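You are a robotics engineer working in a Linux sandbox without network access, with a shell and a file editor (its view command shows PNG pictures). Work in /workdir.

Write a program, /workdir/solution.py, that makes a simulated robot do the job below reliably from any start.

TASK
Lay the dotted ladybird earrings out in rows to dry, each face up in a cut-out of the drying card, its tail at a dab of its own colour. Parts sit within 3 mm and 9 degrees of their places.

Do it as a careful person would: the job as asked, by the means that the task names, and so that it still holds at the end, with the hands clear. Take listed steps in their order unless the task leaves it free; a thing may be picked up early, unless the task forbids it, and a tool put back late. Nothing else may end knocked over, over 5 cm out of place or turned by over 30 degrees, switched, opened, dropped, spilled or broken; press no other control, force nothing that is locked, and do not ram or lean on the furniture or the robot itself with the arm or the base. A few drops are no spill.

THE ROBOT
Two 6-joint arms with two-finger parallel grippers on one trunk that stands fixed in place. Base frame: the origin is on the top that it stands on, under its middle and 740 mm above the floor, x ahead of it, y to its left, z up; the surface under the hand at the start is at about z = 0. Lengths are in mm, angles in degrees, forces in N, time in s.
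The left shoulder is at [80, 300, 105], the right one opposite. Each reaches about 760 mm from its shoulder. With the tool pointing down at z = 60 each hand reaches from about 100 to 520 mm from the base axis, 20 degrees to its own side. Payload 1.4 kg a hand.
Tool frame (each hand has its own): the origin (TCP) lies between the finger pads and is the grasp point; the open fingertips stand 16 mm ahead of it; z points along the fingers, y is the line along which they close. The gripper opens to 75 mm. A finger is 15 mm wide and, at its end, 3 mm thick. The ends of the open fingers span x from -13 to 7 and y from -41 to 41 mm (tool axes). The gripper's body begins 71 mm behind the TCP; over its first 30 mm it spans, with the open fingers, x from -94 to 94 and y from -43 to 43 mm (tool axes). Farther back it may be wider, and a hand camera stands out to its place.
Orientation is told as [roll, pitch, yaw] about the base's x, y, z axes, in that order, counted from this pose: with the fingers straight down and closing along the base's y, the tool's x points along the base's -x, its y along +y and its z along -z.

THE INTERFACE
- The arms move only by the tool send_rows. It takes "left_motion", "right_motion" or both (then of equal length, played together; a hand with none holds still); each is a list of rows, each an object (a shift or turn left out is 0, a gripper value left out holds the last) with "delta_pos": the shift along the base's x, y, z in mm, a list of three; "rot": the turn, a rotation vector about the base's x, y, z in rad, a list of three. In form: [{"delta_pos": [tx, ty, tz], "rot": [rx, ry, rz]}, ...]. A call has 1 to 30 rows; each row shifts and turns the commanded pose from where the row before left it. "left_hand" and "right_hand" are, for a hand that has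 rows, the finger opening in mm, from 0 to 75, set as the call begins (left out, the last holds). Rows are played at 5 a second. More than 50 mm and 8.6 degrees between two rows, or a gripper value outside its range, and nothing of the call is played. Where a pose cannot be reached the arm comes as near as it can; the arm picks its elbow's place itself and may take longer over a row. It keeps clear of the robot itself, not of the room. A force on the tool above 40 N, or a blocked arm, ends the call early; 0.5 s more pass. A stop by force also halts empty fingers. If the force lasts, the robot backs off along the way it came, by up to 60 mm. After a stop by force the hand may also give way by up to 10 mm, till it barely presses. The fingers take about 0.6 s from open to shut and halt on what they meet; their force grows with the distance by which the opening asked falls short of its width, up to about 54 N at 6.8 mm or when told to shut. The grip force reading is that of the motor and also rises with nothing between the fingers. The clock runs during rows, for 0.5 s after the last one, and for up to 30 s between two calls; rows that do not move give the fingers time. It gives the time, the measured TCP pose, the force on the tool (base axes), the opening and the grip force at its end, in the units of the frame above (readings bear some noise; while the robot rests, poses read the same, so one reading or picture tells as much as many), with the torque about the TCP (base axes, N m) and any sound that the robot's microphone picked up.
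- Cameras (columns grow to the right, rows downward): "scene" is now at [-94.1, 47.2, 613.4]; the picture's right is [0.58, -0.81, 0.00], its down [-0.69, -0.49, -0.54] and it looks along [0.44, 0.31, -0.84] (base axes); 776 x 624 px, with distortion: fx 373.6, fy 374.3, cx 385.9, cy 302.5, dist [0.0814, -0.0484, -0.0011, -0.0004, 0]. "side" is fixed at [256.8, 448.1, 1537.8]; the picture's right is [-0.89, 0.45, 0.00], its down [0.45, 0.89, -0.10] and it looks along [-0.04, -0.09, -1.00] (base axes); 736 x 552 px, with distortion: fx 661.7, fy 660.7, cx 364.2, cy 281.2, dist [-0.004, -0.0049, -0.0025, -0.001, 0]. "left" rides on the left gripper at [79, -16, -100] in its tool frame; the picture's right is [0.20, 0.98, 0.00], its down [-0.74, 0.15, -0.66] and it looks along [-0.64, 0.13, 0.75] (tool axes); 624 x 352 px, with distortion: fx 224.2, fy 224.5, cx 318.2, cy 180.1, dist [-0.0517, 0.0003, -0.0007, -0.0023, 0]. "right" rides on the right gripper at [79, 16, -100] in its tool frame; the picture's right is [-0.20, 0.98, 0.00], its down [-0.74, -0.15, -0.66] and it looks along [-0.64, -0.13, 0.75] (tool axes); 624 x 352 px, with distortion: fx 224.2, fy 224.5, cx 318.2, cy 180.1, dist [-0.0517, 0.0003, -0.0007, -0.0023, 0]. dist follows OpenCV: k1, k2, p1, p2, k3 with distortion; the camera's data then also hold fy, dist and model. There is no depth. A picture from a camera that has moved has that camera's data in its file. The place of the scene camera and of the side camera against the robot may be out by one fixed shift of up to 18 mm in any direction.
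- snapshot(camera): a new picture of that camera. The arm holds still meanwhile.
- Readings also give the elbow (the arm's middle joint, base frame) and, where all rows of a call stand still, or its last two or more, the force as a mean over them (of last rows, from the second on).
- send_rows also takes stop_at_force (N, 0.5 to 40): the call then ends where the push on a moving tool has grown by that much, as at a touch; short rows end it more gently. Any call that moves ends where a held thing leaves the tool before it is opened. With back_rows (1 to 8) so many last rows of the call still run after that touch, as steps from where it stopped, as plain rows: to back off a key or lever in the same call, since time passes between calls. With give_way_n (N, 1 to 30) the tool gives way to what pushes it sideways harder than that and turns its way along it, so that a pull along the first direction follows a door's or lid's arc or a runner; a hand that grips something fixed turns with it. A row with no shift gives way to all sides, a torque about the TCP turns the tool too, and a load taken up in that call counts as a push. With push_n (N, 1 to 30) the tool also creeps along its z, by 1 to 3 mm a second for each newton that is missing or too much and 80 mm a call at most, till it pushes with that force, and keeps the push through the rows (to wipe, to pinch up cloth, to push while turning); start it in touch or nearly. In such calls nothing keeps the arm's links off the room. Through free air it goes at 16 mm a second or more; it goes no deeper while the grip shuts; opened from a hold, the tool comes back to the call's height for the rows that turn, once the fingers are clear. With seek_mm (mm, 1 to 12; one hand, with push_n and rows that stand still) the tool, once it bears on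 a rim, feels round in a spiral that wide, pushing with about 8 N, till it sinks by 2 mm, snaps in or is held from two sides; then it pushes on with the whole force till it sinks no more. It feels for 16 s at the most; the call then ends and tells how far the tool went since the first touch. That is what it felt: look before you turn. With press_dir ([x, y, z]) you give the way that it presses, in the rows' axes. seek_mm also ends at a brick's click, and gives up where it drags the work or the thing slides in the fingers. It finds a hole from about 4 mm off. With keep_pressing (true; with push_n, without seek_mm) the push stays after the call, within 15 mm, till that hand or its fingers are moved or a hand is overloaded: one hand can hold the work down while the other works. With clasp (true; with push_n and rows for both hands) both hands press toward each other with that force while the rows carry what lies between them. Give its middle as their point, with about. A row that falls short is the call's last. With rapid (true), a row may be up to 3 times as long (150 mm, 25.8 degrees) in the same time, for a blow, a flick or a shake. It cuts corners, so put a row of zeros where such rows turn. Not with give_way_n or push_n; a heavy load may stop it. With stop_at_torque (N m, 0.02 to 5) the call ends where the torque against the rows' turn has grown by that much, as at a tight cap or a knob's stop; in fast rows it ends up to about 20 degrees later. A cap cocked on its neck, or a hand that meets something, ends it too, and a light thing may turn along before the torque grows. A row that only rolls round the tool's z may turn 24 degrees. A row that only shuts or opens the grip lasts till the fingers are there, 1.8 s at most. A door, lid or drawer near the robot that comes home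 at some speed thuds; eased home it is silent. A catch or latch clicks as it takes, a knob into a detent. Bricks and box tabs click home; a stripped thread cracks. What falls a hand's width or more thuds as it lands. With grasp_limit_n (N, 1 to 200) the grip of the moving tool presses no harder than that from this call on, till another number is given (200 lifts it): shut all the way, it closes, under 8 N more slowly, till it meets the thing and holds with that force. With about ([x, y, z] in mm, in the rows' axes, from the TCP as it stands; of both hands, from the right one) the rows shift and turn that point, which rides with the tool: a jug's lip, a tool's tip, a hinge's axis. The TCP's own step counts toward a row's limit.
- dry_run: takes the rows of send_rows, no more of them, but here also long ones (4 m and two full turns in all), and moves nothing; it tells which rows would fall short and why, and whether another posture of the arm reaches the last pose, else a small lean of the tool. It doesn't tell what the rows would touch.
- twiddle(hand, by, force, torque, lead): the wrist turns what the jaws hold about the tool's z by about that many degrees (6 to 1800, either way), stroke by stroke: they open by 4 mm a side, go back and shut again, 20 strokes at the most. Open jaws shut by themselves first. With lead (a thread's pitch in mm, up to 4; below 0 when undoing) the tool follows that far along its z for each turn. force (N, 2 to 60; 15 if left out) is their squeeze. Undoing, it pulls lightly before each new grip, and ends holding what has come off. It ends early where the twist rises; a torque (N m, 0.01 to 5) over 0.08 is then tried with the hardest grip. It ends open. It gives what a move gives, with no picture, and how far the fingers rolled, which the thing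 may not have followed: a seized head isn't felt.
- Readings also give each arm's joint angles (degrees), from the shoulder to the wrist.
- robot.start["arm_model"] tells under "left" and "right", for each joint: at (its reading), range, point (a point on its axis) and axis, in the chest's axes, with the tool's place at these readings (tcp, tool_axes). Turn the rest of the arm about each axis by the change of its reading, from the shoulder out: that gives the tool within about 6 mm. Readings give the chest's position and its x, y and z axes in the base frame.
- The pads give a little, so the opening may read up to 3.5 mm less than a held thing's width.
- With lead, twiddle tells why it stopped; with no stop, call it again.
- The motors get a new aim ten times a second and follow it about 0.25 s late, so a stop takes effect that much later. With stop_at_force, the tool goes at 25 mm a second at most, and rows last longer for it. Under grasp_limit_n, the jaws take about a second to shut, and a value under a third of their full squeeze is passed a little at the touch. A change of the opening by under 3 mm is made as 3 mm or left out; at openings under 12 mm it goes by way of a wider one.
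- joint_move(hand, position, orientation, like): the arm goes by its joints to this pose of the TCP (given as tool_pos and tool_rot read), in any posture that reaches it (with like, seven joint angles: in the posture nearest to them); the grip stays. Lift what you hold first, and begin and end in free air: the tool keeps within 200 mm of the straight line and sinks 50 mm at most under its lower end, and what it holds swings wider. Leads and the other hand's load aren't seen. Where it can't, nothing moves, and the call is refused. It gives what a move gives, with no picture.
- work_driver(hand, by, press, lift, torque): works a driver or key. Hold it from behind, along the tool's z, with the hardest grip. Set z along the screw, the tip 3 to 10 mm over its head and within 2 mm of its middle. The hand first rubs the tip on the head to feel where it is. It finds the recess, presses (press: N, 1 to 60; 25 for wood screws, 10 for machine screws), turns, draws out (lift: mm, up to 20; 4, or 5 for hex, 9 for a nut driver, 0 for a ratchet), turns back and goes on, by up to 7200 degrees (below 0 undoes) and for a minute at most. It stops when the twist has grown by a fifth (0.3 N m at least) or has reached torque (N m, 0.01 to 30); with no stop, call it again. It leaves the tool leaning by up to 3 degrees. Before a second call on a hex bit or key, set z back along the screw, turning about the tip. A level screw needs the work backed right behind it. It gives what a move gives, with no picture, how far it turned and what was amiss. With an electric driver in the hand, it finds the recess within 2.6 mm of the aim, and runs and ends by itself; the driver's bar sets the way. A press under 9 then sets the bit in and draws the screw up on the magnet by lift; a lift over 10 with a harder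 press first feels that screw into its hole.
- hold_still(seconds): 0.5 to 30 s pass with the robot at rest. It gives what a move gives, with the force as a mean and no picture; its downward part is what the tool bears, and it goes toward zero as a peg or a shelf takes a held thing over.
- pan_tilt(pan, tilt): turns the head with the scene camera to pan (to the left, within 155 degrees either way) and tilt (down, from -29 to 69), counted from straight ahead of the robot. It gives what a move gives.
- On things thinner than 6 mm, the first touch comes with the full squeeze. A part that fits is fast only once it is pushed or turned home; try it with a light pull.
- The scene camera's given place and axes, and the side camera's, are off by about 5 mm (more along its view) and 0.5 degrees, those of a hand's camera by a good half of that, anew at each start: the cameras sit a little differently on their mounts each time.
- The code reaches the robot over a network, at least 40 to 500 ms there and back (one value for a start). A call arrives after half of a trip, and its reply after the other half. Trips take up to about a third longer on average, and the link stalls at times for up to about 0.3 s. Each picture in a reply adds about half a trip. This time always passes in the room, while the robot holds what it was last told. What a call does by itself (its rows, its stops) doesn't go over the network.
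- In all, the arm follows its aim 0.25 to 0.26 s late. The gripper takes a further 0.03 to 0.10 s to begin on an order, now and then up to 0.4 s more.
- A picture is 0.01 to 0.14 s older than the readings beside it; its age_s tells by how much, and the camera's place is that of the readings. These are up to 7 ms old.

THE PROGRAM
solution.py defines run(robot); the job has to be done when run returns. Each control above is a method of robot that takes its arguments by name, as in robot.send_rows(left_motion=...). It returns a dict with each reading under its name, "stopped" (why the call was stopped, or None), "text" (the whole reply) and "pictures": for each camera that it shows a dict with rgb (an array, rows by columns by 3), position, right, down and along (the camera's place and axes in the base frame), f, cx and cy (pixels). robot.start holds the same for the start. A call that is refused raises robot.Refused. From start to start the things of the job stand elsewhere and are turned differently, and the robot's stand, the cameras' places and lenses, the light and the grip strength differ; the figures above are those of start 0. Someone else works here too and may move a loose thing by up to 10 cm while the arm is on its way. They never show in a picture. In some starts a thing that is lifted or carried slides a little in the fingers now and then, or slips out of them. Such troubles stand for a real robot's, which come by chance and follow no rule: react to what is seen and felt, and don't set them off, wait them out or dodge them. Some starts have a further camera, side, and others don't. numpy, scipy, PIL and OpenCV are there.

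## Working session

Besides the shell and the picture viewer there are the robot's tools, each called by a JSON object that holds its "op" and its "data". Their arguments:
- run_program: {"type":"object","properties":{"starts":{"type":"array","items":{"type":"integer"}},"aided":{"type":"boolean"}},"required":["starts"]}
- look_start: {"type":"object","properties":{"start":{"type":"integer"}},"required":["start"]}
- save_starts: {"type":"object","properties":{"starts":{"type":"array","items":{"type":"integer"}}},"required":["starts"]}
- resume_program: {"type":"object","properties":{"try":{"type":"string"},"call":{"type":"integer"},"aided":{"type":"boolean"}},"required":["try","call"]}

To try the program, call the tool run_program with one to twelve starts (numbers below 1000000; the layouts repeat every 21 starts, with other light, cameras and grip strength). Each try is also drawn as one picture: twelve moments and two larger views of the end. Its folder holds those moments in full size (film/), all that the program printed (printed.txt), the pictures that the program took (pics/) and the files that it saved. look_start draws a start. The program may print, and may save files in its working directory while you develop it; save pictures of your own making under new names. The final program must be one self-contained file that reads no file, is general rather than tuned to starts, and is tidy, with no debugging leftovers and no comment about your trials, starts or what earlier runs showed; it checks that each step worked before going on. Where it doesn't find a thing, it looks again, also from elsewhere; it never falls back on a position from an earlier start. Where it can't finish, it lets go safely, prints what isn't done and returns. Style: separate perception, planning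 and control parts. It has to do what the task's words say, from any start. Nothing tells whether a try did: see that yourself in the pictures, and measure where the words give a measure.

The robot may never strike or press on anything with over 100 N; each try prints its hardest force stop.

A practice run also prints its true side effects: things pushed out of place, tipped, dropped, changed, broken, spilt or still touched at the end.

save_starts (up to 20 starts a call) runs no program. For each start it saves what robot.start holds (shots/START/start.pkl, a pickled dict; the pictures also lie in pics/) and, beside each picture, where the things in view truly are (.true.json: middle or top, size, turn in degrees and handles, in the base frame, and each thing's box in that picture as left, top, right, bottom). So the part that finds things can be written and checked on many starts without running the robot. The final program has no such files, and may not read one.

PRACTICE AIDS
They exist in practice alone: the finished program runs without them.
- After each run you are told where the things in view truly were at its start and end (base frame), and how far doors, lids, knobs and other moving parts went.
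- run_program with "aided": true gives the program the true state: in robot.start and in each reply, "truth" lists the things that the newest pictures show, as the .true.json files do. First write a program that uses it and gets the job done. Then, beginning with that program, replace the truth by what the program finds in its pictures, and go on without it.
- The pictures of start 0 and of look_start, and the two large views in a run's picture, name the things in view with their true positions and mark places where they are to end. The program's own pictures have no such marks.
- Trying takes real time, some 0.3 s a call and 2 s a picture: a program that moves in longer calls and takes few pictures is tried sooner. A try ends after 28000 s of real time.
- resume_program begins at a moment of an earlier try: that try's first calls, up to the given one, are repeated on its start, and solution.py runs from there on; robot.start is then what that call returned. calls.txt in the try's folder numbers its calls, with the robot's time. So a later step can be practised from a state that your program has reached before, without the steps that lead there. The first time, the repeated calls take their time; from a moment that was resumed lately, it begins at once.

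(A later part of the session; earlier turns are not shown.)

```bash
cd /workdir && cat src/45_scene* src/50_plan*
```

```text
# ======================================================================================
# Perception: what is known of the scene
# ======================================================================================

SEATS = pose(place=SLOT_TAILS + (12.15, 0.0, -SLOT_DEPTH))
SEAT_PLAY = np.array([2.0, 2.0, rad(4)])


@dataclass(eq=False)
class Earring:
    """An earring that isn't seated yet."""
    place: np.ndarray
    colour: int
    checked: bool = False     # whether a hand's camera has shown how it lies
    handled: int = 0


class Scene:
    """The card, the earrings and the room, kept up to date from pictures."""

    def __init__(self):
        self.card = self.room = self.unseen = None
        self.head = HeadModel()
        self.votes = np.zeros((len(DABS), len(COLOURS)))
        self.filled = np.zeros(len(DABS), bool)
        self.loose, self.false_spots, self.neutrals = [], [], {}

    @property
    def dabs(self):
        return np.where(self.votes.any(1), self.votes.argmax(1), -1)

    @property
    def seated(self):
        return self.card @ SEATS[self.filled]

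    def open_slots(self, colour):
        return np.flatnonzero((self.dabs == colour) & ~self.filled)

    def from_card(self, points):
        return to_box(apply(inverse(self.card), np.atleast_2d(points))[..., :2], CARD_HALF)

    def resting(self, m):
        """The level pose on the table or on the card below this pose."""
        return levelled(m, CARD_TOP if self.from_card(m[:3, 3])[0] < 0 else 0.0)

    def others(self, earring=None):
        """The poses of all known earrings but this one."""
        return np.array([other.place for other in self.loose if other is not earring]
                        + list(self.seated)).reshape(-1, 4, 4)

    def count_dabs(self, picture, seen):
        read = read_dabs(picture, seen)
        shown = np.flatnonzero((read >= 0) & ~self.filled)
        self.votes[shown, read[shown]] += 1

    def balance(self, picture, camera):
        """Set the picture's neutral colour from the bare table in it, else from the camera's last picture."""
        colour = table_colour(picture, self.card)
        if colour is not None:
            self.neutrals[camera] = colour
        picture.neutral = self.neutrals.get(camera, picture.neutral)

    def find_card(self, pictures):
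        """Search scene pictures of the whole table for the card; returns whether it was found."""
        rough = search_card(pictures, (280.0, 0.0), (220.0, 620.0), rad(np.arange(0, 360, 4)))
        fits = [(settle_card(with_domes(picture, rough @ SEATS[self.filled]), inverse(picture.pose) @ rough, self.dabs),
                 picture) for picture in pictures]
        fits = sorted(((fit, picture) for fit, picture in fits if fit and fit.count > 120 and fit.share > 0.5),
                      key=lambda entry: -entry[0].count)
        if not fits:
            return False
        fit, picture = fits[0]
        if self.card is None:
            self.head.calibrate([(each.read_pose, other.seen) for other, each in fits
                                 if apart(each.pose @ other.seen, picture.pose @ fit.seen) < 30])
        card = levelled(self.head.camera(picture.read_pose) @ fit.seen, CARD_TOP)
        if self.card is None or not same_place(card, self.card):
            self.card = card
        self.count_dabs(picture, fit.seen)
        return True

    def survey(self, pictures, extra):
        """Map the room and list the earrings from scene pictures; the extra ones only add earrings."""
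        for picture in [*pictures, *extra]:
            picture.pose = self.head.camera(picture.read_pose)
        tops = [TopView(group, TABLE_MIDDLE, TABLE_HALF, 2.5, 3.0) for group in (pictures, extra) if group]
        spots = [spot for top in tops for spot in find_spots(top) if lies_on_table(top, spot[0])]
        eye = np.mean([each.pose[:3, 3] for each in pictures], 0)
        self.room = Room(tops[0], eye, self.card, [place for place, _ in spots])
        self.unseen = ~np.any([ndimage.binary_erosion(top.valid, iterations=4) for top in tops], 0)
        self.add_spots(spots)

    def add_spots(self, spots):
        """List the spots on the table that no known earring accounts for."""
        for place, colour in spots:
            here = flat_pose(*place[:2], 0.0)
            listed = np.array([*self.others(), *self.false_spots]).reshape(-1, 4, 4)
            if self.room.is_table(place) and self.from_card(place)[0] > 4 and np.all(apart(listed, here) > 20):
                self.loose.append(Earring(here, int(colour)))

    def trusted(self, picture, fit):
        return (fit is not None and fit.count > 70 and fit.share > 0.5
                and dab_votes(picture, fit.seen, self.dabs) >= 2)

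    def sight_card(self, picture, search):
        """The card's pose in the frame of a hand's camera whose own pose is only roughly known, or None."""
        card = self.card
        if search:
            card = search_card([picture], card[:2, 3], (60.0, 60.0), yaw_of(card) + rad(np.arange(-10, 11, 2)))
        fit = settle_card(with_domes(picture, self.seated), inverse(picture.pose) @ card, self.dabs)
        if not self.trusted(picture, fit) or fit.count < 130:
            return None
        self.count_dabs(picture, fit.seen)
        return fit.seen

    def track_card(self, picture, held=None):
        """The card's pose as a hand's picture shows it near its last place; None if it isn't there."""
        picture = with_domes(picture, [*self.seated] + ([] if held is None else [held]))
        seen = inverse(picture.pose) @ self.card
        fit = fit_card(picture, seen, (8, 6, 4, 2.5, 2))
        if not self.trusted(picture, fit):
            fit = settle_card(picture, seen, self.dabs)
            if not self.trusted(picture, fit):
                return None
        self.card = levelled(picture.pose @ fit.seen, CARD_TOP)
        return picture.pose @ fit.seen

    def unlisted(self, picture, middle, spare=None):
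        """Yield the fits of the earrings in a hand's picture that aren't listed, or are the spare one;
        those nearest to middle, a pose, come first."""
        top = TopView([picture], middle[:2, 3], (140.0, 140.0), 2.0, middle[2, 3] + 5)
        known = [*self.others(spare), *self.card @ pose(place=DABS)]
        guesses = [(self.resting(pose(place=place)), colour) for place, colour in find_spots(top)
                   if self.room.is_table(place) and apart(np.array(known), pose(place=place)).min() > 9]
        if spare is not None:
            guesses.append((spare.place, spare.colour))
        for guess, colour in sorted(guesses, key=lambda entry: apart(entry[0], middle))[:8]:
            fit = fit_lying(picture, guess, colour, 6)
            if fit and np.all(apart(self.others(spare), picture.pose @ fit.seen) > 12):
                yield fit

    def find_earring(self, picture, earring):
        """Bring an earring's pose up to date from a hand's picture; returns whether it was found."""
        earring.checked = False
        for fit in self.unlisted(picture, earring.place, earring):
            place = self.resting(picture.pose @ fit.seen)
            if fit.colour == earring.colour or apart(place, earring.place) < 15:
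                earring.place, earring.colour, earring.checked = place, fit.colour, True
                break
        return earring.checked

    def scan(self, picture, place):
        """List the earrings that a hand's picture shows round a place, and note that part as seen."""
        for fit in self.unlisted(picture, self.resting(pose(place=place))):
            self.loose.append(Earring(self.resting(picture.pose @ fit.seen), fit.colour))
        near = np.linalg.norm(self.room.top.points - place, axis=-1) < 140
        self.unseen[near] &= ~picture.shows(apply(inverse(picture.pose), self.room.top.points[near]), 10)

    def reopen(self, slot):
        """Count a cut-out as open, and have it looked at for what may lie there."""
        self.filled[slot] = False
        self.loose.append(Earring(self.resting(self.card @ SEATS[slot]), self.dabs[slot]))

    def slot_under(self, earring):
        """The open cut-out of its colour in or on which an earring lies, or None."""
        return next((slot for slot in self.open_slots(earring.colour)
                     if apart(self.card @ SEATS[slot], earring.place) < 8), None)

    def is_seated(self, picture, card, slot):
        """Whether a picture, which shows the card at this pose, shows an earring lying right in a cut-out."""
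        seat = card @ SEATS[slot]
        fit = fit_lying(picture, seat, self.dabs[slot], 4, rad(np.arange(-10, 11, 5)))
        if fit is None:
            return False
        miss = pose_step(inverse(seat) @ picture.pose @ fit.seen)[[0, 1, 5]]
        return np.all(np.abs(miss) < SEAT_PLAY)


def same_place(a, b, shift=8.0, turn=rad(2.5)):
    return apart(a, b) < shift and abs(wrapped(yaw_of(a) - yaw_of(b))) < turn


def fit_held(picture, mount, held, colour):
    """Refine a held earring's pose in the tool frame; None if it doesn't show there."""
    seen = inverse(mount) @ held
    fit = EarringView(picture, seen, colour).refine(seen, (3, 1, 0, 0, 0, rad(8)))
    return mount @ fit.seen if fit.shows(colour) else None


# ======================================================================================
# Planning
# ======================================================================================

WIDE_OPEN, OPEN, RELEASE = 75.0, 30.0, 26.0
HOVER, DROP = 36.0, SLOT_DEPTH + 2.0
HOME, UPRIGHT, PARK = rad(np.array([(0, -20, 110, 82, 0, 0), (0, -36, 88, 10, 0, 0), (0, -50, 58, 10, 0, 0)]))
BARRED = 1000.0               # the cost from which a posture may not be used


def grasp_pose(turn, pitch):
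    """The tool in an earring's frame, with the lowest part of the fingertips beside the body's middle."""
    turn, pitch = np.broadcast_arrays(turn, pitch)
    axes = axis_turn(2, turn) @ axis_turn(1, pitch) @ TOOL_DOWN
    along = -4.5 * np.clip(pitch / rad(15), -1, 1)
    anchor = TIP + along[..., None] * (1, 0, 0)
    height = (6.2 - np.abs(along)) * np.abs(np.sin(pitch))
    return pose(axes, height[..., None] * (0, 0, 1) - (axes @ anchor[..., None])[..., 0])


def grasp_choices():
    """All grasps across the body, what each costs to pick with, and what more to seat with."""
    end, skew, pitch = (grid.ravel() for grid in np.meshgrid(
        (0, 180), (0, 13, -13, 26, -26, 39, -39), (0, 10, -10, 20, -20, 29, -29)))
    picking = (skew / 22) ** 2 + (pitch / 20) ** 2 + np.abs(skew * pitch) / 600
    seating = (skew / 16) ** 2 + (np.minimum(pitch, 0) / 13) ** 2 + (np.maximum(pitch, 0) / 30) ** 2
    return grasp_pose(rad(end + skew), rad(pitch)), picking, seating


GRASPS, PICK_COSTS, SEAT_COSTS = grasp_choices()
EARRING_SPHERES = np.array([(-1.5, 0, 0, 10), (2.5, 0, 0, 10), (18, 0, -3, 6), (27, 0, -3, 6)], float)


def nearness(clearance, least, ample, scale):
    """A cost that starts below the ample clearance and bars what is below the least."""
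    return (np.maximum(ample - clearance, 0) / scale) ** 2 + BARRED * (clearance < least)


def evenly(kinematics, path):
    """A dense path thinned out to one posture a row, slower toward its ends."""
    tools = kinematics.tool(path)
    steps = pose_step(inverse(tools[:-1]) @ tools[1:])
    rows = np.max([np.linalg.norm(steps[:, :3], axis=1) / 34, np.linalg.norm(steps[:, 3:], axis=1) / rad(6.5),
                   np.abs(np.diff(path, axis=0)).max(1) / rad(6.5)], 0)
    along = np.r_[0, np.cumsum(rows + 1e-6)]
    inner = np.linspace(0, along[-1], int(along[-1]) + 2)
    stops = np.r_[0.4 * inner[1], inner[1:-1], along[-1] - 0.4 * inner[1], along[-1]]
    return np.stack([np.interp(stops, along, joint) for joint in path.T], -1)


@dataclass
class Transfer:
    """One pick and one put: into a cut-out, or onto the table for a better grasp."""
    arm: object
    grasp: np.ndarray
    cost: float
    slot: int = None
    spot: np.ndarray = None


class Planner:
    """Chooses postures and paths that keep clear of the robot, the room and the work."""

    RELAY_COST, SWITCH_COST = 4.0, 3.0
    VIA_LEAST = np.r_[-np.pi, 130, HOVER + CARD_TOP, rad([135, -35, -110])]
    VIA_MOST = np.r_[np.pi, 470, 220, rad([215, 35, 110])]
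    VIA_SPREAD = np.r_[rad(14), 60, 35, rad([14, 12, 35])]

    def __init__(self, scene, arms):
        self.scene, self.arms = scene, arms
        self.rng = np.random.default_rng(0)
        self.failures = []

    def avoid(self, arm, links, cost=12):
        """Note a posture at which something went wrong."""
        self.failures.append((arm, links, cost))

    @staticmethod
    def bulk(arm, joints, opening):
        """Centres and radii of the spheres that fill hand, wrist and forearm, in that order."""
        _, fore, wrist, tool = arm.kinematics.frames(joints)
        parts = ((tool, hand_spheres(opening, arm.model.mount[:3, 3])), (wrist, WRIST_SPHERES), (fore, FORE_SPHERES))
        return (np.concatenate([apply(frame, spheres[:, :3]) for frame, spheres in parts], -2),
                np.concatenate([spheres[:, 3] for _, spheres in parts]))

    def robot_clearance(self, arm, links, opening):
        """How near the arm comes to itself, the stands, the mast and the other, parked arm."""
        centres, radii = self.bulk(arm, links, opening)
        count = len(radii) - len(FORE_SPHERES) - 2
        hand = apply(inverse(arm.kinematics.frames(links)[0]), centres[:, :count])
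        own = np.minimum(to_segment(hand, *UPPER_ARM[:2]) - UPPER_ARM[2],
                         np.linalg.norm(hand, axis=-1) - SHOULDER_RADIUS) - radii[:count]
        other = next(each for each in self.arms if each is not arm).kinematics
        capsules = [MAST, MAST_FOOT, *arm_capsules(other, PARK)[:4]]
        for foot in (each.kinematics.base * (1, 1, 0) for each in self.arms):
            capsules += [(foot + STAND[0], foot + STAND[1], STAND[2]), (foot + (0, 0, 104), foot + (0, 0, 106), 57.0)]
        gaps = np.min([to_segment(centres, a, b) - radius for a, b, radius in capsules], 0) - radii
        return np.minimum(own.min(-1), gaps.min(-1))

    def work_clearance(self, centres, radii, spare):
        """How near the hand comes to the card, the earrings but the spare one, and the table."""
        bottoms = centres[..., 2] - radii
        clearance = bottoms[:, FINGERTIP_SPHERES:].min(-1) - 4
        poses, spheres = np.nonzero(bottoms < 26)
        points = centres[poses, spheres]
        gaps = to_box(apply(inverse(self.scene.card), points) + (0, 0, 20), np.r_[CARD_HALF, 20])
        gaps[(spheres < FINGERTIP_SPHERES) & (gaps > -2.5 + radii[spheres]) & (points[:, 2] > CARD_TOP)] = np.inf
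        lumps = apply(self.scene.others(spare), EARRING_SPHERES[:, :3])
        for lump, radius in zip(np.moveaxis(lumps, 1, 0), EARRING_SPHERES[:, 3]):
            gaps = np.minimum(gaps, cdist(points, lump).min(-1, initial=np.inf) - radius)
        np.minimum.at(clearance, poses, gaps - radii[spheres])
        return clearance

    def risk(self, arm, links, opening=OPEN, spare=None):
        """A cost for how near these postures come to the joints' ends and to obstacles."""
        slack = arm.kinematics.slack(links)
        risks, usable = np.full(slack.shape, np.inf), slack > rad(1.5)
        links = links[usable]
        centres, radii = self.bulk(arm, arm.model.true_joints(links), opening)
        centres = apply(arm.model.stand, centres)
        doubt = 0.0 if arm.calibrated else 25.0
        room = self.scene.room
        risks[usable] = (nearness(np.degrees(slack[usable]), 4, 10, 3)
                         + nearness(self.robot_clearance(arm, links, opening), -2, 22, 6)
                         + nearness((room.wall_clearance(centres) - radii).min(-1) - doubt, 2, 35, 7)
                         + nearness((room.clearance(centres) - radii).min(-1) - doubt, -25, 30, 9)
                         + nearness(self.work_clearance(centres, radii, spare), -np.inf, 5, 1.5))
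        for failed_arm, failed, cost in self.failures:
            if failed_arm is arm:
                risks[usable] += cost * np.exp(-((links - failed) ** 2).sum(-1) / rad(14) ** 2)
        return risks

    def grasp_risk(self, arm, tools, spare):
        """The risk of coming down to these tool poses from above."""
        links = arm.model.solve(np.array([tools, raised(tools, HOVER)]))
        reach = np.linalg.norm(tools[..., :2, 3] - arm.kinematics.base[:2], axis=-1)
        return self.risk(arm, links, OPEN, spare).max(0) + (reach / 400) ** 4

    def switch_cost(self, arm):
        return self.SWITCH_COST * (arm.parked + (not arm.calibrated))

    def transfer(self, earring):
        """The best next transfer that takes this earring toward a cut-out of its colour, or None."""
        slots = self.scene.open_slots(earring.colour)
        seats = raised(self.scene.card @ SEATS[slots], DROP)[:, None] @ GRASPS
        picks = [self.grasp_risk(arm, earring.place @ GRASPS, earring) + PICK_COSTS + self.switch_cost(arm)
                 for arm in self.arms]
        puts = [self.grasp_risk(arm, seats, earring) + SEAT_COSTS for arm in self.arms]
        options = []
        if earring.place[2, 3] == 0:
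            for arm, pick, put in zip(self.arms, picks, puts):
                slot, grasp = np.unravel_index(np.argmin(pick + put), put.shape)
                options.append(Transfer(arm, GRASPS[grasp], (pick + put)[slot, grasp], slot=slots[slot]))
        relay_cost = self.RELAY_COST * (1 + earring.handled)
        if all(option.cost > np.min(picks) + np.min(puts) + relay_cost for option in options):
            options += self.relays(earring, picks, [put.min(0) + PICK_COSTS for put in puts], relay_cost)
        return min((option for option in options if option.cost < BARRED), key=lambda o: o.cost, default=None)

    def relays(self, earring, picks, puts, relay_cost):
        """For each arm, the best way to lay the earring where it can be taken for its cut-out."""
        spots = self.free_spots(earring, 40)
        carry = (apart(spots, earring.place) + apart(spots, self.scene.card)) / 400

        def costs(arm, grasp_costs):
            best = np.argsort(grasp_costs)[:4]
            best = best[grasp_costs[best] < BARRED]
            table = np.full((len(spots), len(GRASPS)), np.inf)
            table[:, best] = self.grasp_risk(arm, spots[:, None] @ GRASPS[best], earring) + grasp_costs[best]
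            return table

        onward = [costs(arm, put).min(1) for arm, put in zip(self.arms, puts)]
        options = []
        for arm, pick in zip(self.arms, picks):
            rest = np.min([cost + self.SWITCH_COST * (other is not arm) for other, cost in zip(self.arms, onward)], 0)
            total = costs(arm, pick) + (rest + carry + relay_cost)[:, None]
            if total.size:
                spot, grasp = np.unravel_index(total.argmin(), total.shape)
                options.append(Transfer(arm, GRASPS[grasp], total[spot, grasp], spot=spots[spot]))
        return options

    def free_spots(self, earring, count):
        """Poses on roomy parts of the table, spread out from near the earring, in all turns."""
        points = np.mgrid[120:500:20, -700:700:20, 0:1].reshape(3, -1).T.astype(float)
        room = np.min([self.scene.from_card(points), self.scene.room.clearance(points) - 15,
                       self.scene.room.wall_clearance(points) - 40,
                       cdist(points, self.scene.others(earring)[:, :3, 3]).min(1, initial=np.inf) - 15]
                      + [to_box((points - arm.kinematics.base)[:, :2], PLATE_HALF) - 10 for arm in self.arms], 0)
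        points = points[room > min(50, np.percentile(room, 97))]
        ends = np.array([earring.place[:3, 3], self.scene.card[:3, 3]])
        chosen = []
        for point in points[np.argsort(cdist(points, ends) @ (1.0, 0.7))]:
            if len(chosen) < count and all(np.linalg.norm(point - other) > 50 for other in chosen):
                chosen.append(point)
        x, y, _ = np.array(chosen).T[..., None]
        return flat_pose(x, y, rad(np.arange(0, 360, 24))).reshape(-1, 4, 4)

    def resting_spot(self, arm, earring, held):
        """The best place nearby to put a held earring down."""
        spots = self.free_spots(earring, 25)
        costs = self.grasp_risk(arm, spots @ inverse(held), earring) + apart(spots, arm.tool) / 100
        return spots[costs.argmin()]

    def view(self, arm, place, heights):
        """The cost, the tool pose and the risk of this arm's best view of a place from one of these heights."""
        turn, pitch, height = (grid.ravel() for grid in np.meshgrid(
            rad(np.arange(0, 360, 20)), rad([-30, -15, 0, 15, 30]), heights))
        tools = flat_pose(*place[:2], 0.0, place[2] + height) @ grasp_pose(turn, pitch)
        links = arm.model.solve(tools)
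        risks = self.risk(arm, links)
        costs = (risks + ((pitch - rad(8)) / rad(22)) ** 2 + np.abs(height - heights[0]) / 25
                 + 0.5 * np.nan_to_num(np.abs(links - (HOME if arm.parked else arm.links)).max(1))
                 + np.linalg.norm(place[:2] - arm.kinematics.base[:2]) / 100 + self.switch_cost(arm))
        return costs.min(), tools[costs.argmin()], risks[costs.argmin()]

    def viewer(self, place, heights):
        return min(self.arms, key=lambda arm: self.view(arm, place, heights)[0])

    def urgency(self, earring):
        """A rank for which earring to go on with: those already looked at, then the near ones."""
        reach = min(np.linalg.norm(earring.place[:2, 3] - arm.kinematics.base[:2]) + 100 * self.switch_cost(arm)
                    for arm in self.arms)
        return earring.handled > 3, not earring.checked, self.scene.from_card(earring.place[:3, 3])[0] > 340, reach

    def lookouts(self):
        """Places to search with a hand's camera: first what the scene camera can't see, then the rest."""
        top, room = self.scene.room.top, self.scene.room
        points = top.points[::12, ::12].reshape(-1, 3) * (1, 1, 0)
        reach = cdist(points, [arm.kinematics.base * (1, 1, 0) for arm in self.arms]).min(1)
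        from_card = self.scene.from_card(points)
        usable = room.is_table(points) & (reach > 70) & (reach < 500) & (from_card < 340)
        usable &= room.clearance(points + (0, 0, 100)) > 50
        order = np.argsort(from_card + 1000 * ~self.scene.unseen[top.cells(points)])
        places = []
        for point in points[order[usable[order]]]:
            if all(np.linalg.norm(point - other) > 130 for other in places):
                places.append(point)
        return places

    def tightest(self, arm, path, opening):
        """The index of the posture on a path that comes nearest to the robot itself."""
        return self.robot_clearance(arm, path, opening).argmin()

    def card_views(self, arm, count):
        """Safe tool poses, as unlike as can be, from which the hand's camera sees the card well."""
        size, card = 3000, self.scene.card
        turns = axis_turn(2, self.rng.uniform(-np.pi, np.pi, size))
        leans = step_pose(np.c_[np.zeros((size, 3)), self.rng.uniform(-1, 1, (size, 2)) * rad(22), np.zeros(size)])
        places = card[:3, 3] + np.c_[self.rng.normal(0, 110, (size, 2)), self.rng.uniform(70, 125, size)]
        tools = pose(turns, places) @ leans @ pose(TOOL_DOWN)
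        links = arm.model.solve(tools)
        edges = apply(inverse(tools @ arm.model.mount) @ card, EDGE_POINTS[::8])
        shown = (np.abs(edges[..., :2]) < edges[..., 2:] * (1.3, 0.72)).all(-1)
        sight = (shown * np.minimum(220 / np.linalg.norm(edges, axis=-1), 1) ** 2).mean(1)
        costs = self.risk(arm, links, WIDE_OPEN) + 12 * np.maximum(0.6 - sight, 0)
        pool = np.argsort(costs)[:max(4 * count, int((costs < 1).sum()))]
        pool = pool[costs[pool] < BARRED]
        chosen = list(pool[:1])
        while 0 < len(chosen) < count:
            chosen.append(pool[cdist(links[pool], links[chosen]).min(1).argmax()])
        return tools[sorted(chosen, key=lambda index: links[index, 5])]

    def route(self, arm, goal, opening):
        """Link angles, one a row, along a clear way to the goal links; None if none is found."""
        kinematics = arm.kinematics
        ends = np.array([arm.links, goal])
        first, last = kinematics.stance(ends)
        end_risks = self.risk(arm, ends, opening)
        if not end_risks[1] < BARRED:
            return None
        allowed = np.interp(np.arange(1, 31), (0, 8, 22, 30), (min(end_risks[0], 2 * BARRED), 0, 0, end_risks[1]))
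        allowed[:4] = min(end_risks[0], 2 * BARRED)

        def paths_by(vias, count):
            corners = np.concatenate([np.tile(first, (len(vias), 1, 1)), vias, np.tile(last, (len(vias), 1, 1))], 1)
            stances = np.linspace(corners[:, :-1], corners[:, 1:], count + 1, axis=2)[:, :, 1:]
            return kinematics.posture(stances.reshape(len(vias), -1, 6))

        def judge(vias):
            paths = paths_by(vias, 10)
            risks = self.risk(arm, paths, opening)
            excess = np.maximum(risks - allowed, 0).max(1)
            length = np.nan_to_num(np.linalg.norm(np.diff(paths, axis=1) * (2, 2, 2, 1, 1, 0.7), axis=-1)).sum(1)
            height = (arm.held is not None) * vias[..., 2].max(1) / 20
            return excess, excess + 2 * np.minimum(risks, BARRED).mean(1) + length + height

        best = np.linspace(first, last, 4)[1:3].clip(self.VIA_LEAST, self.VIA_MOST)
        (excess,), (cost,) = judge(best[None])
        spread = self.VIA_SPREAD
        for _ in range(7):
            if excess < 1:
                break
            noise = 0.7 * (self.rng.normal(size=(70, 2, 6)) + self.rng.normal(size=(70, 1, 6)))
            vias = (best + spread * noise).clip(self.VIA_LEAST, self.VIA_MOST)
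            excesses, costs = judge(vias)
            if costs.min() < cost:
                best, excess, cost = vias[costs.argmin()], excesses[costs.argmin()], costs.min()
            if cost < BARRED:
                spread = 0.7 * spread
        if not excess < 25:
            return None
        return evenly(kinematics, np.vstack([arm.links, paths_by(best[None], 40)[0]]))
```

```bash
cd /workdir && cat src/60_control* src/70_job*
```

```text
# ======================================================================================
# Control
# ======================================================================================

class Setback(Exception):
    """A step didn't work out."""


class Unreachable(Setback):
    """A move was left out, as the arm can't make it."""


class Halted(Setback):
    """A move ended early."""


class Arm:
    """Moves one arm to true poses, making up for the friction in its joints.

    A joint follows its command only once that is ahead by more than its lag; with the command
    midway between the two lags it rests without creeping.
    """

    LAG = rad(np.array([[-0.68, -1.6, -1.05, -0.78, -0.8, -0.62], [0.68, 1.05, 1.05, 0.78, 0.8, 0.62]]))
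    PULSE_GAIN = np.array([0.85, 0.9, 0.95, 0.42, 0.48, 0.48])
    PULSE_SCATTER = rad(np.array([0.12, 0.2, 0.2, 0.1, 0.06, 0.09]))
    ROW_SHIFT, ROW_TURN, CALL_ROWS = 45.0, rad(8), 30

    def __init__(self, robot, hand):
        self.robot, self.hand = robot, hand
        self.model = ArmModel(robot.start, hand)
        self.kinematics = self.model.kinematics
        self.lag = self.LAG.copy()
        self.parked = self.calibrated = False
        self.held = None                      # the pose, in the tool frame, of the earring in the fingers
        self.note(robot.start)
        self.command = self.read

    def note(self, reply):
        self.read = self.kinematics.joints(read_tool(reply, self.hand))
        self.opening = reply[self.hand + "_opening"]

    @property
    def links(self):
        return self.model.links(self.read, self.command)

    @property
    def tool(self):
        return self.model.tool(self.links)

    def look(self):
        """A picture from the hand's camera, with its true pose."""
        picture = Picture(self.robot.snapshot(camera=self.hand)["pictures"][self.hand])
        self.read = self.kinematics.joints(picture.read_pose @ inverse(self.model.read_mount))
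        picture.pose = self.tool @ self.model.mount
        picture.hidden = hand_cover(self.model.mount, self.opening)
        return picture

    def rows(self, commands):
        """The rows that lead from the last command through these."""
        tools = self.kinematics.tool(np.vstack([self.command, commands]))
        return [{"delta_pos": (b - a)[:3, 3].tolist(), "rot": pose_step(b @ inverse(a))[3:].tolist()}
                for a, b in zip(tools, tools[1:])]

    def subdivided(self, commands):
        """These joint commands, within the joints' ranges and with more between those too far apart for a row."""
        steps, last = [], self.command
        for command in np.clip(commands, self.kinematics.low + rad(0.5), self.kinematics.high - rad(0.5)):
            ends = self.kinematics.tool(np.array([last, command]))
            step = pose_step(inverse(ends[0]) @ ends[1])
            count = int(max(np.linalg.norm(step[:3]) / self.ROW_SHIFT, np.linalg.norm(step[3:]) / self.ROW_TURN)) + 1
            steps += list(np.linspace(last, command, count + 1)[1:])
            last = command
        return np.array(steps)

    def rehearse(self, commands):
        chosen = np.unique(np.linspace(0, len(commands) - 1, self.CALL_ROWS).round().astype(int))
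        if "would fall short" in self.robot.dry_run(**{self.hand + "_motion": self.rows(commands[chosen])})["text"]:
            raise Unreachable("the arm would fall short")

    def play(self, commands, opening=None, rehearse=False):
        """Send the rows for these joint commands, after a dry run if asked."""
        if not np.isfinite(commands).all():
            raise Unreachable("the pose is out of reach")
        fingers = {} if opening is None else {self.hand + "_hand": float(opening)}
        commands = self.subdivided(commands)
        if rehearse:
            self.rehearse(commands)
        for part in np.split(commands, range(self.CALL_ROWS, len(commands), self.CALL_ROWS)):
            reply = self.robot.send_rows(**{self.hand + "_motion": self.rows(part)}, **fingers)
            self.command = part[-1]
            self.note(reply)
            if reply["stopped"] or "out of reach" in reply["text"]:
                self.command = self.read
                raise Halted(reply["stopped"] or "the arm fell short")

    def follow(self, path, opening=None, rehearse=False):
        """Go through these link angles, one a row, and come to rest at the last."""
        start, middle = self.links, self.lag.mean(0)
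        steps = np.diff(np.vstack([start, path]), axis=0)
        ways = np.where(np.abs(steps) > rad(0.01), np.sign(steps), 0)
        commands = path + middle + ways * (self.lag[1] - middle)
        self.play([*commands, *[commands[-1]] * 3, path[-1] + middle], opening, rehearse)
        self.learn(ways[-1], self.links - path[-1], 0.25)

    def glide(self, links, opening=None):
        """Turn all joints evenly to these link angles."""
        self.follow(evenly(self.kinematics, np.linspace(self.links, links, 40)), opening)

    def slide(self, tool, step=12.0, rehearse=False):
        """Go along a straight line to a true tool pose."""
        start = self.tool
        way = pose_step(inverse(start) @ tool)
        count = int(max(np.linalg.norm(way[:3]) / step, np.linalg.norm(way[3:]) / rad(0.4 * step))) + 1
        self.follow(self.model.solve(start @ step_pose(np.arange(1, count + 1)[:, None] / count * way)),
                    rehearse=rehearse)

    def swing(self, joints):
        """Go by the joints to a posture that lies in the arm's own plane, straight ahead."""
        tool = self.kinematics.tool(joints)
        turn = Rotation.from_matrix(tool[:3, :3] @ TOOL_DOWN).as_euler("xyz", degrees=True)
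        shoulder, elbow, pitch = np.degrees(joints[1:4]).tolist()
        self.robot.joint_move(hand=self.hand, position=tool[:3, 3].tolist(), orientation=turn.tolist(),
                              like=[0.0, shoulder, 0.0, elbow, pitch, 90.0, 0.0])
        self.command = self.read = joints

    def park(self):
        """From HOME, raise the arm out of the scene camera's view of the table."""
        self.glide(UPRIGHT)
        self.swing(PARK)
        self.parked = True

    def unpark(self):
        self.swing(UPRIGHT)
        self.parked = False
        self.glide(HOME)

    def pulse(self, step):
        """Move the links by a small step, with one row beyond their lags."""
        start, middle = self.links, self.lag.mean(0)
        lag, half = self.lag[1] - middle, np.abs(step) / self.PULSE_GAIN / 2
        height = np.sign(step) * (lag + half + np.sqrt(half * (half + 2 * lag)))
        self.play([start + middle + height] + [start + middle + step] * 2)
        self.learn(np.sign(step), (self.links - start - step) / self.PULSE_GAIN, 0.2)

    def learn(self, ways, overshoot, rate):
        """Adjust the lags of the joints that moved by how far they overshot."""
        for side, way in enumerate((-1, 1)):
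            lag = self.lag[side] - rate * (ways == way) * np.clip(overshoot, -rad(0.8), rad(0.8))
            self.lag[side] = np.clip(lag, self.LAG[side] - rad(0.5), self.LAG[side] + rad(0.5))

    def miss(self, links, grip, goal):
        """The shift and turn, in the goal's axes, by which the frame grip of the tool misses its goal."""
        return pose_step(inverse(goal) @ self.model.tool(links) @ grip)

    def fine_step(self, grip, goal, tolerance):
        """The step of those joints that promise to bring the miss down farthest."""
        trials = self.links + np.vstack([np.zeros(6), 1e-4 * np.eye(6)])
        misses = self.miss(trials, grip, goal) / tolerance
        effects = (misses[1:] - misses[0]).T / 1e-4
        scatter = ((effects * self.PULSE_SCATTER) ** 2).sum(0)
        best = (np.inf, None)
        for code in range(1, 64):
            used = (code >> np.arange(6)) & 1 > 0
            step = np.zeros(6)
            step[used] = np.linalg.lstsq(effects[:, used], -misses[0], rcond=None)[0]
            cost = ((misses[0] + effects @ step) ** 2).sum() + scatter[used].sum()
            best = min(best, (cost, step), key=lambda entry: entry[0])
        return best[1] * min(1.0, rad(2.5) / max(np.abs(best[1]).max(), 1e-9))

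    def settle(self, aim, tolerance, tries):
        """Pulse a frame of the tool to its goal, both as aim gives them; returns the last miss in
        units of the tolerance, which is eased for the later tries."""
        for attempt in range(tries + 1):
            grip, goal = aim()
            miss = np.abs(self.miss(self.links, grip, goal) / tolerance).max()
            if miss <= max(1.0, 0.5 + attempt / tries) or attempt == tries:
                return miss
            self.pulse(self.fine_step(grip, goal, tolerance))

    def touch_down(self, tool, press=4.0, tries=4):
        """Sink straight to a true tool pose and on, until the fingertips rest on something."""
        lag = self.lag.copy()
        for _ in range(tries):
            tool = raised(tool, -press)
            self.slide(tool, 6.0)
            self.lag = lag.copy()
            if self.tool[2, 3] - tool[2, 3] > 0.6 * press:
                self.play([self.links + lag.mean(0)] * 2)
                return
        raise Setback("nothing to rest the fingers on")

    def set_fingers(self, opening):
        self.play([self.command] * 3, opening)


# ======================================================================================
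# The job
# ======================================================================================

class Job:
    """Takes the earrings to the card colour by colour, checking each step."""

    HEAD_POSES = ((50, 58), (0, 60), (-50, 58))
    VIEW_HEIGHTS = ((45.0, 80.0, 130.0), (120.0, 80.0, 170.0))
    PICK_TOLERANCE = np.r_[1.5, 1.5, 2.5, rad([2, 2, 2.5])]
    SEAT_TOLERANCE = np.r_[0.4, 0.4, 1.1, rad([2.5, 2.5, 1.0])]
    MOST_TURNS, MOST_HANDLINGS = 150, 10

    def __init__(self, robot):
        self.robot = robot
        self.arms = [Arm(robot, hand) for hand in ("left", "right")]
        self.scene = Scene()
        self.planner = Planner(self.scene, self.arms)
        self.turns = 0

    # ---- looking -----------------------------------------------------------------------

    def scene_picture(self, data):
        picture = Picture(data)
        picture.pose = self.scene.head.camera(picture.read_pose)
        capsules = [MAST] + [capsule for arm in self.arms for capsule in arm_capsules(arm.kinematics, arm.links)]
        picture.hidden = robot_cover(picture.pose, capsules, [arm.kinematics.base for arm in self.arms])
        self.scene.balance(picture, "scene")
        return picture

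    def look_round(self):
        """Scene pictures of the whole table, from which the card's place is brought up to date."""
        for shift in (0, 20, -20):
            pictures = []
            for pan, tilt in self.HEAD_POSES:
                self.robot.pan_tilt(pan=pan + shift, tilt=tilt)
                pictures.append(self.scene_picture(self.robot.snapshot(camera="scene")["pictures"]["scene"]))
            if self.scene.find_card(pictures):
                return pictures
        raise Setback("the card isn't to be seen")

    def survey(self, extra=()):
        for arm in self.arms:
            self.park(arm)
        self.scene.survey(self.look_round(), extra)

    def look(self, arm):
        picture = arm.look()
        self.scene.balance(picture, arm.hand)
        return picture

    def look_at(self, place, heights, most_risk=BARRED):
        """Bring a hand's camera over a place; returns its picture."""
        arm = self.planner.viewer(place, heights)
        if not self.planner.view(arm, place, heights)[2] < most_risk:
            raise Unreachable("there is no safe view of that place")
        self.use(arm)
        self.go(arm, self.planner.view(arm, place, heights)[1], OPEN)
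        return self.look(arm)

    def inspect(self, earring):
        """See how an earring lies, and strike it off the list if it is seated or isn't there."""
        for heights in self.VIEW_HEIGHTS:
            picture = self.look_at(earring.place[:3, 3], heights)
            slot = self.scene.slot_under(earring)
            if slot is not None and self.scene.is_seated(picture, self.card_in(picture), slot):
                self.scene.loose.remove(earring)
                self.scene.filled[slot] = True
                return
            if self.scene.find_earring(picture, earring):
                return
        self.scene.loose.remove(earring)
        self.scene.false_spots.append(earring.place)
        self.scene.scan(picture, earring.place[:3, 3])

    def card_in(self, picture, held=None):
        """The card's pose in a hand's picture, where it has to be near its last place."""
        before, card = self.scene.card, self.scene.track_card(picture, held)
        if card is None or not same_place(before, card):
            raise Setback("the card has been moved")
        return card

    # ---- moving ------------------------------------------------------------------------

    def reach(self, arm, links, opening):
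        """Go along a clear way to these link angles."""
        for _ in range(3):
            path = self.planner.route(arm, links, opening)
            if path is not None:
                try:
                    return arm.follow(path, opening if arm.held is None else None, rehearse=True)
                except Unreachable:
                    self.planner.avoid(arm, path[self.planner.tightest(arm, path, opening)])
        self.planner.avoid(arm, links)
        raise Unreachable("no clear way was found")

    def go(self, arm, tool, opening=OPEN):
        self.reach(arm, arm.model.solve(tool), opening)

    def rise(self, arm):
        """Lift the fingertips clear of the work."""
        height = apply(arm.tool, TIP[None])[0, 2]
        if height < HOVER - 3:
            arm.slide(raised(arm.tool, HOVER + CARD_TOP / 2 - height))

    def park(self, arm):
        for tries_left in (2, 1, 0):
            try:
                if not arm.parked:
                    self.rise(arm)
                    self.reach(arm, HOME, OPEN)
                    arm.park()
            except Setback:
                self.planner.avoid(arm, arm.links)
                if not tries_left:
                    raise

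    def use(self, arm):
        """Make this the working arm, with the other one out of its way."""
        if arm.parked and not all(each.parked for each in self.arms):
            self.survey()
        for _ in range(3):
            if not arm.calibrated:
                self.calibrate(arm)
        if not arm.calibrated:
            raise Setback(f"the {arm.hand} hand's place can't be told from the card")
        if arm.parked:
            arm.unpark()

    def calibrate(self, arm):
        """Learn where a hand truly is from views of the card, which has to lie still meanwhile."""
        card, views, pictures = self.scene.card, [], []
        arm.model.adopt(ArmModel.USUAL)
        if arm.parked:
            arm.unpark()
        for tool in self.planner.card_views(arm, 11):
            try:
                self.go(arm, tool, WIDE_OPEN)
            except Unreachable:
                continue
            pictures.append(self.look(arm))
            seen = self.scene.sight_card(pictures[-1], search=len(views) < 3)
            if seen is not None:
                views.append((arm.read, arm.command, seen))
                arm.model.calibrate(views, card)
        steady = len(views) >= 6
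        if steady:
            fingertips = find_fingertips(pictures, arm.model.mount, arm.opening)
            steady = np.sort(arm.model.calibrate(views, card, fingertips))[-2] < 3
        self.survey()
        arm.calibrated = steady and same_place(card, self.scene.card)

    # ---- handling ----------------------------------------------------------------------

    def pick(self, arm, earring, grasp):
        """Take the earring with this grasp; returns False if it doesn't lie as planned for."""
        planned = earring.place
        self.go(arm, raised(planned @ grasp, HOVER))
        found = self.scene.find_earring(self.look(arm), earring)
        if not found or not same_place(planned, earring.place, 10, rad(8)):
            return False
        earring.handled += 1
        earring.checked = False
        place = earring.place
        arm.slide(raised(place @ grasp, 4), rehearse=True)
        for _ in range(2):
            arm.settle(lambda: (inverse(grasp), raised(place, 4)), self.PICK_TOLERANCE, 6)
            arm.touch_down(place @ grasp)
            place = raised(place, arm.miss(arm.links, inverse(grasp), place)[2])
            picture = self.look(arm)
            fit = fit_lying(picture, place, earring.colour, 5, rad([-8, -4, 0, 4, 8]))
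            if fit is None:
                raise Setback("the earring isn't between the fingers")
            place = picture.pose @ fit.seen
            if np.all(np.abs(arm.miss(arm.links, inverse(grasp), place)[:2]) < 3):
                break
            arm.slide(raised(arm.tool, 4))
        else:
            raise Setback("the fingers don't come to the earring's middle")
        held = inverse(arm.tool) @ place
        held[1, 3] = 0.0
        arm.set_fingers(0.0)
        arm.held = held
        self.rise_with(arm, earring)
        return True

    def rise_with(self, arm, earring):
        if not 12 < arm.opening < 22:
            raise Setback("the fingers didn't close on the earring")
        arm.slide(raised(arm.tool, HOVER))
        held = fit_held(self.look(arm), arm.model.mount, arm.held, earring.colour)
        if held is None:
            raise Setback("the earring isn't in the fingers")
        arm.held = held

    def seat(self, arm, earring, slot):
        """Line the held earring up over its cut-out, let it drop in and check how it lies."""
        def aim():
            picture = self.look(arm)
            held = fit_held(picture, arm.model.mount, arm.held, earring.colour)
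            if held is None or not same_place(inverse(arm.held) @ held, np.eye(4), 1.2, rad(5)):
                raise Setback("the earring has slid in the fingers")
            return arm.held, raised(self.card_in(picture, arm.tool @ arm.held) @ SEATS[slot], DROP)

        self.go(arm, raised(self.scene.card @ SEATS[slot] @ inverse(arm.held), DROP + 22))
        arm.slide(raised(aim()[1] @ inverse(arm.held), 1.5), 8.0, rehearse=True)
        if arm.settle(aim, self.SEAT_TOLERANCE, 14) > 2:
            self.scene.reopen(slot)
            raise Setback("the earring doesn't come to its cut-out")
        self.let_go(arm, earring)
        picture = self.look(arm)
        if self.scene.is_seated(picture, self.card_in(picture), slot):
            self.scene.loose.remove(earring)
            self.scene.filled[slot] = True

    def put_down(self, arm, earring, spot):
        tool = spot @ inverse(arm.held)
        self.go(arm, raised(tool, HOVER))
        arm.slide(raised(tool, 4), rehearse=True)
        arm.touch_down(tool)
        self.let_go(arm, earring)

    def let_go(self, arm, earring):
        earring.place, earring.checked = self.scene.resting(arm.tool @ arm.held), False
        arm.held = None
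        arm.set_fingers(RELEASE)
        arm.slide(raised(arm.tool, HOVER))

    def handle(self, earring):
        """Take one step with this earring: look at it, or move it toward its cut-out."""
        if not earring.checked:
            return self.inspect(earring)
        transfer = self.planner.transfer(earring)
        if transfer is None:
            earring.handled = self.MOST_HANDLINGS
        elif transfer.arm.parked:
            self.use(transfer.arm)
        elif self.pick(transfer.arm, earring, transfer.grasp):
            if transfer.slot is None:
                self.put_down(transfer.arm, earring, transfer.spot)
            else:
                self.seat(transfer.arm, earring, transfer.slot)

    def empty_hand(self, arm, earring):
        """Put down what a hand holds, on a free part of the table if that can be reached."""
        for _ in range(3):
            if arm.held is None or arm.opening < 12:
                break
            with suppress(Setback):
                self.rise(arm)
                self.reach(arm, HOME, OPEN)
                self.look_round()
            try:
                self.put_down(arm, earring, self.planner.resting_spot(arm, earring, arm.held))
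            except Setback:
                self.planner.avoid(arm, arm.links)
        if arm.held is not None:
            self.let_go(arm, earring)

    def attempt(self, step, *arguments, earring=None):
        """Take a step; after a setback, empty the hand and look at the scene anew."""
        self.turns += 1
        try:
            step(*arguments)
        except Setback as setback:
            if earring is not None:
                earring.handled += 1
            for arm in self.arms:
                if not arm.parked:
                    self.planner.avoid(arm, arm.links, 12 if isinstance(setback, Halted) else 2)
                    self.empty_hand(arm, earring)
            self.survey()

    # ---- the whole ---------------------------------------------------------------------

    def candidates(self, colour):
        return [earring for earring in self.scene.loose
                if earring.colour == colour and earring.handled < self.MOST_HANDLINGS]

    def search(self, colour):
        """Look for a missing earring with the scene camera, then with the hands."""
        self.survey()
        for place in self.planner.lookouts():
            if self.candidates(colour):
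                return
            try:
                self.scene.scan(self.look_at(place, self.VIEW_HEIGHTS[1], 14), place)
            except Unreachable:
                continue

    def lay_out(self, colour):
        """Fill the cut-outs of one colour."""
        searches = 0
        while self.scene.open_slots(colour).size and self.turns < self.MOST_TURNS:
            earring = min(self.candidates(colour), key=self.planner.urgency, default=None)
            seen = sum(each.checked and each.colour == colour for each in self.scene.loose)
            if earring is not None:
                self.attempt(self.handle, earring, earring=earring)
            elif searches < 2 and seen < self.scene.open_slots(colour).size:
                searches += 1
                self.attempt(self.search, colour)
            else:
                return

    def check_slots(self, due):
        """Look at the first of these filled cut-outs and its neighbours, and strike them off."""
        near = [slot for slot in due if apart(SEATS[slot], SEATS[due[0]]) < 50]
        picture = self.look_at((self.scene.card @ SEATS[near])[:, :3, 3].mean(0), self.VIEW_HEIGHTS[0])
        card = self.card_in(picture)
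        for slot in near:
            due.remove(slot)
            if not self.scene.is_seated(picture, card, slot):
                self.scene.reopen(slot)

    def check_card(self):
        """Look once more at every filled cut-out."""
        due = list(np.flatnonzero(self.scene.filled))
        for _ in range(len(due) + 2):
            if due:
                self.attempt(self.check_slots, due)

    def work(self):
        first = self.scene_picture(self.robot.start["pictures"]["scene"])
        for arm in self.arms:
            arm.glide(np.r_[arm.links[0], HOME[1:]], OPEN)
            arm.glide(HOME)
            arm.park()
        self.survey([first])
        self.attempt(self.use, min(self.arms, key=lambda arm: apart(pose(place=arm.kinematics.base), self.scene.card)))
        for _ in range(3):
            for earring in self.scene.loose:
                earring.handled = min(earring.handled, self.MOST_HANDLINGS - 4)
            for colour in range(len(COLOURS)):
                self.lay_out(colour)
            self.check_card()
            if self.scene.filled.all():
                break
        for arm in self.arms:
            self.park(arm)

    def report(self):
        missing = [COLOURS[dab] if dab >= 0 else "unknown" for dab in self.scene.dabs[~self.scene.filled]]
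        if missing:
            print("Not done: no earring was seated at these dabs:", ", ".join(missing))
        else:
            print("All earrings lie in their cut-outs.")


def run(robot):
    job = Job(robot)
    try:
        job.work()
    except (Setback, robot.Refused) as trouble:
        print("Stopped early:", trouble)
    job.report()
```

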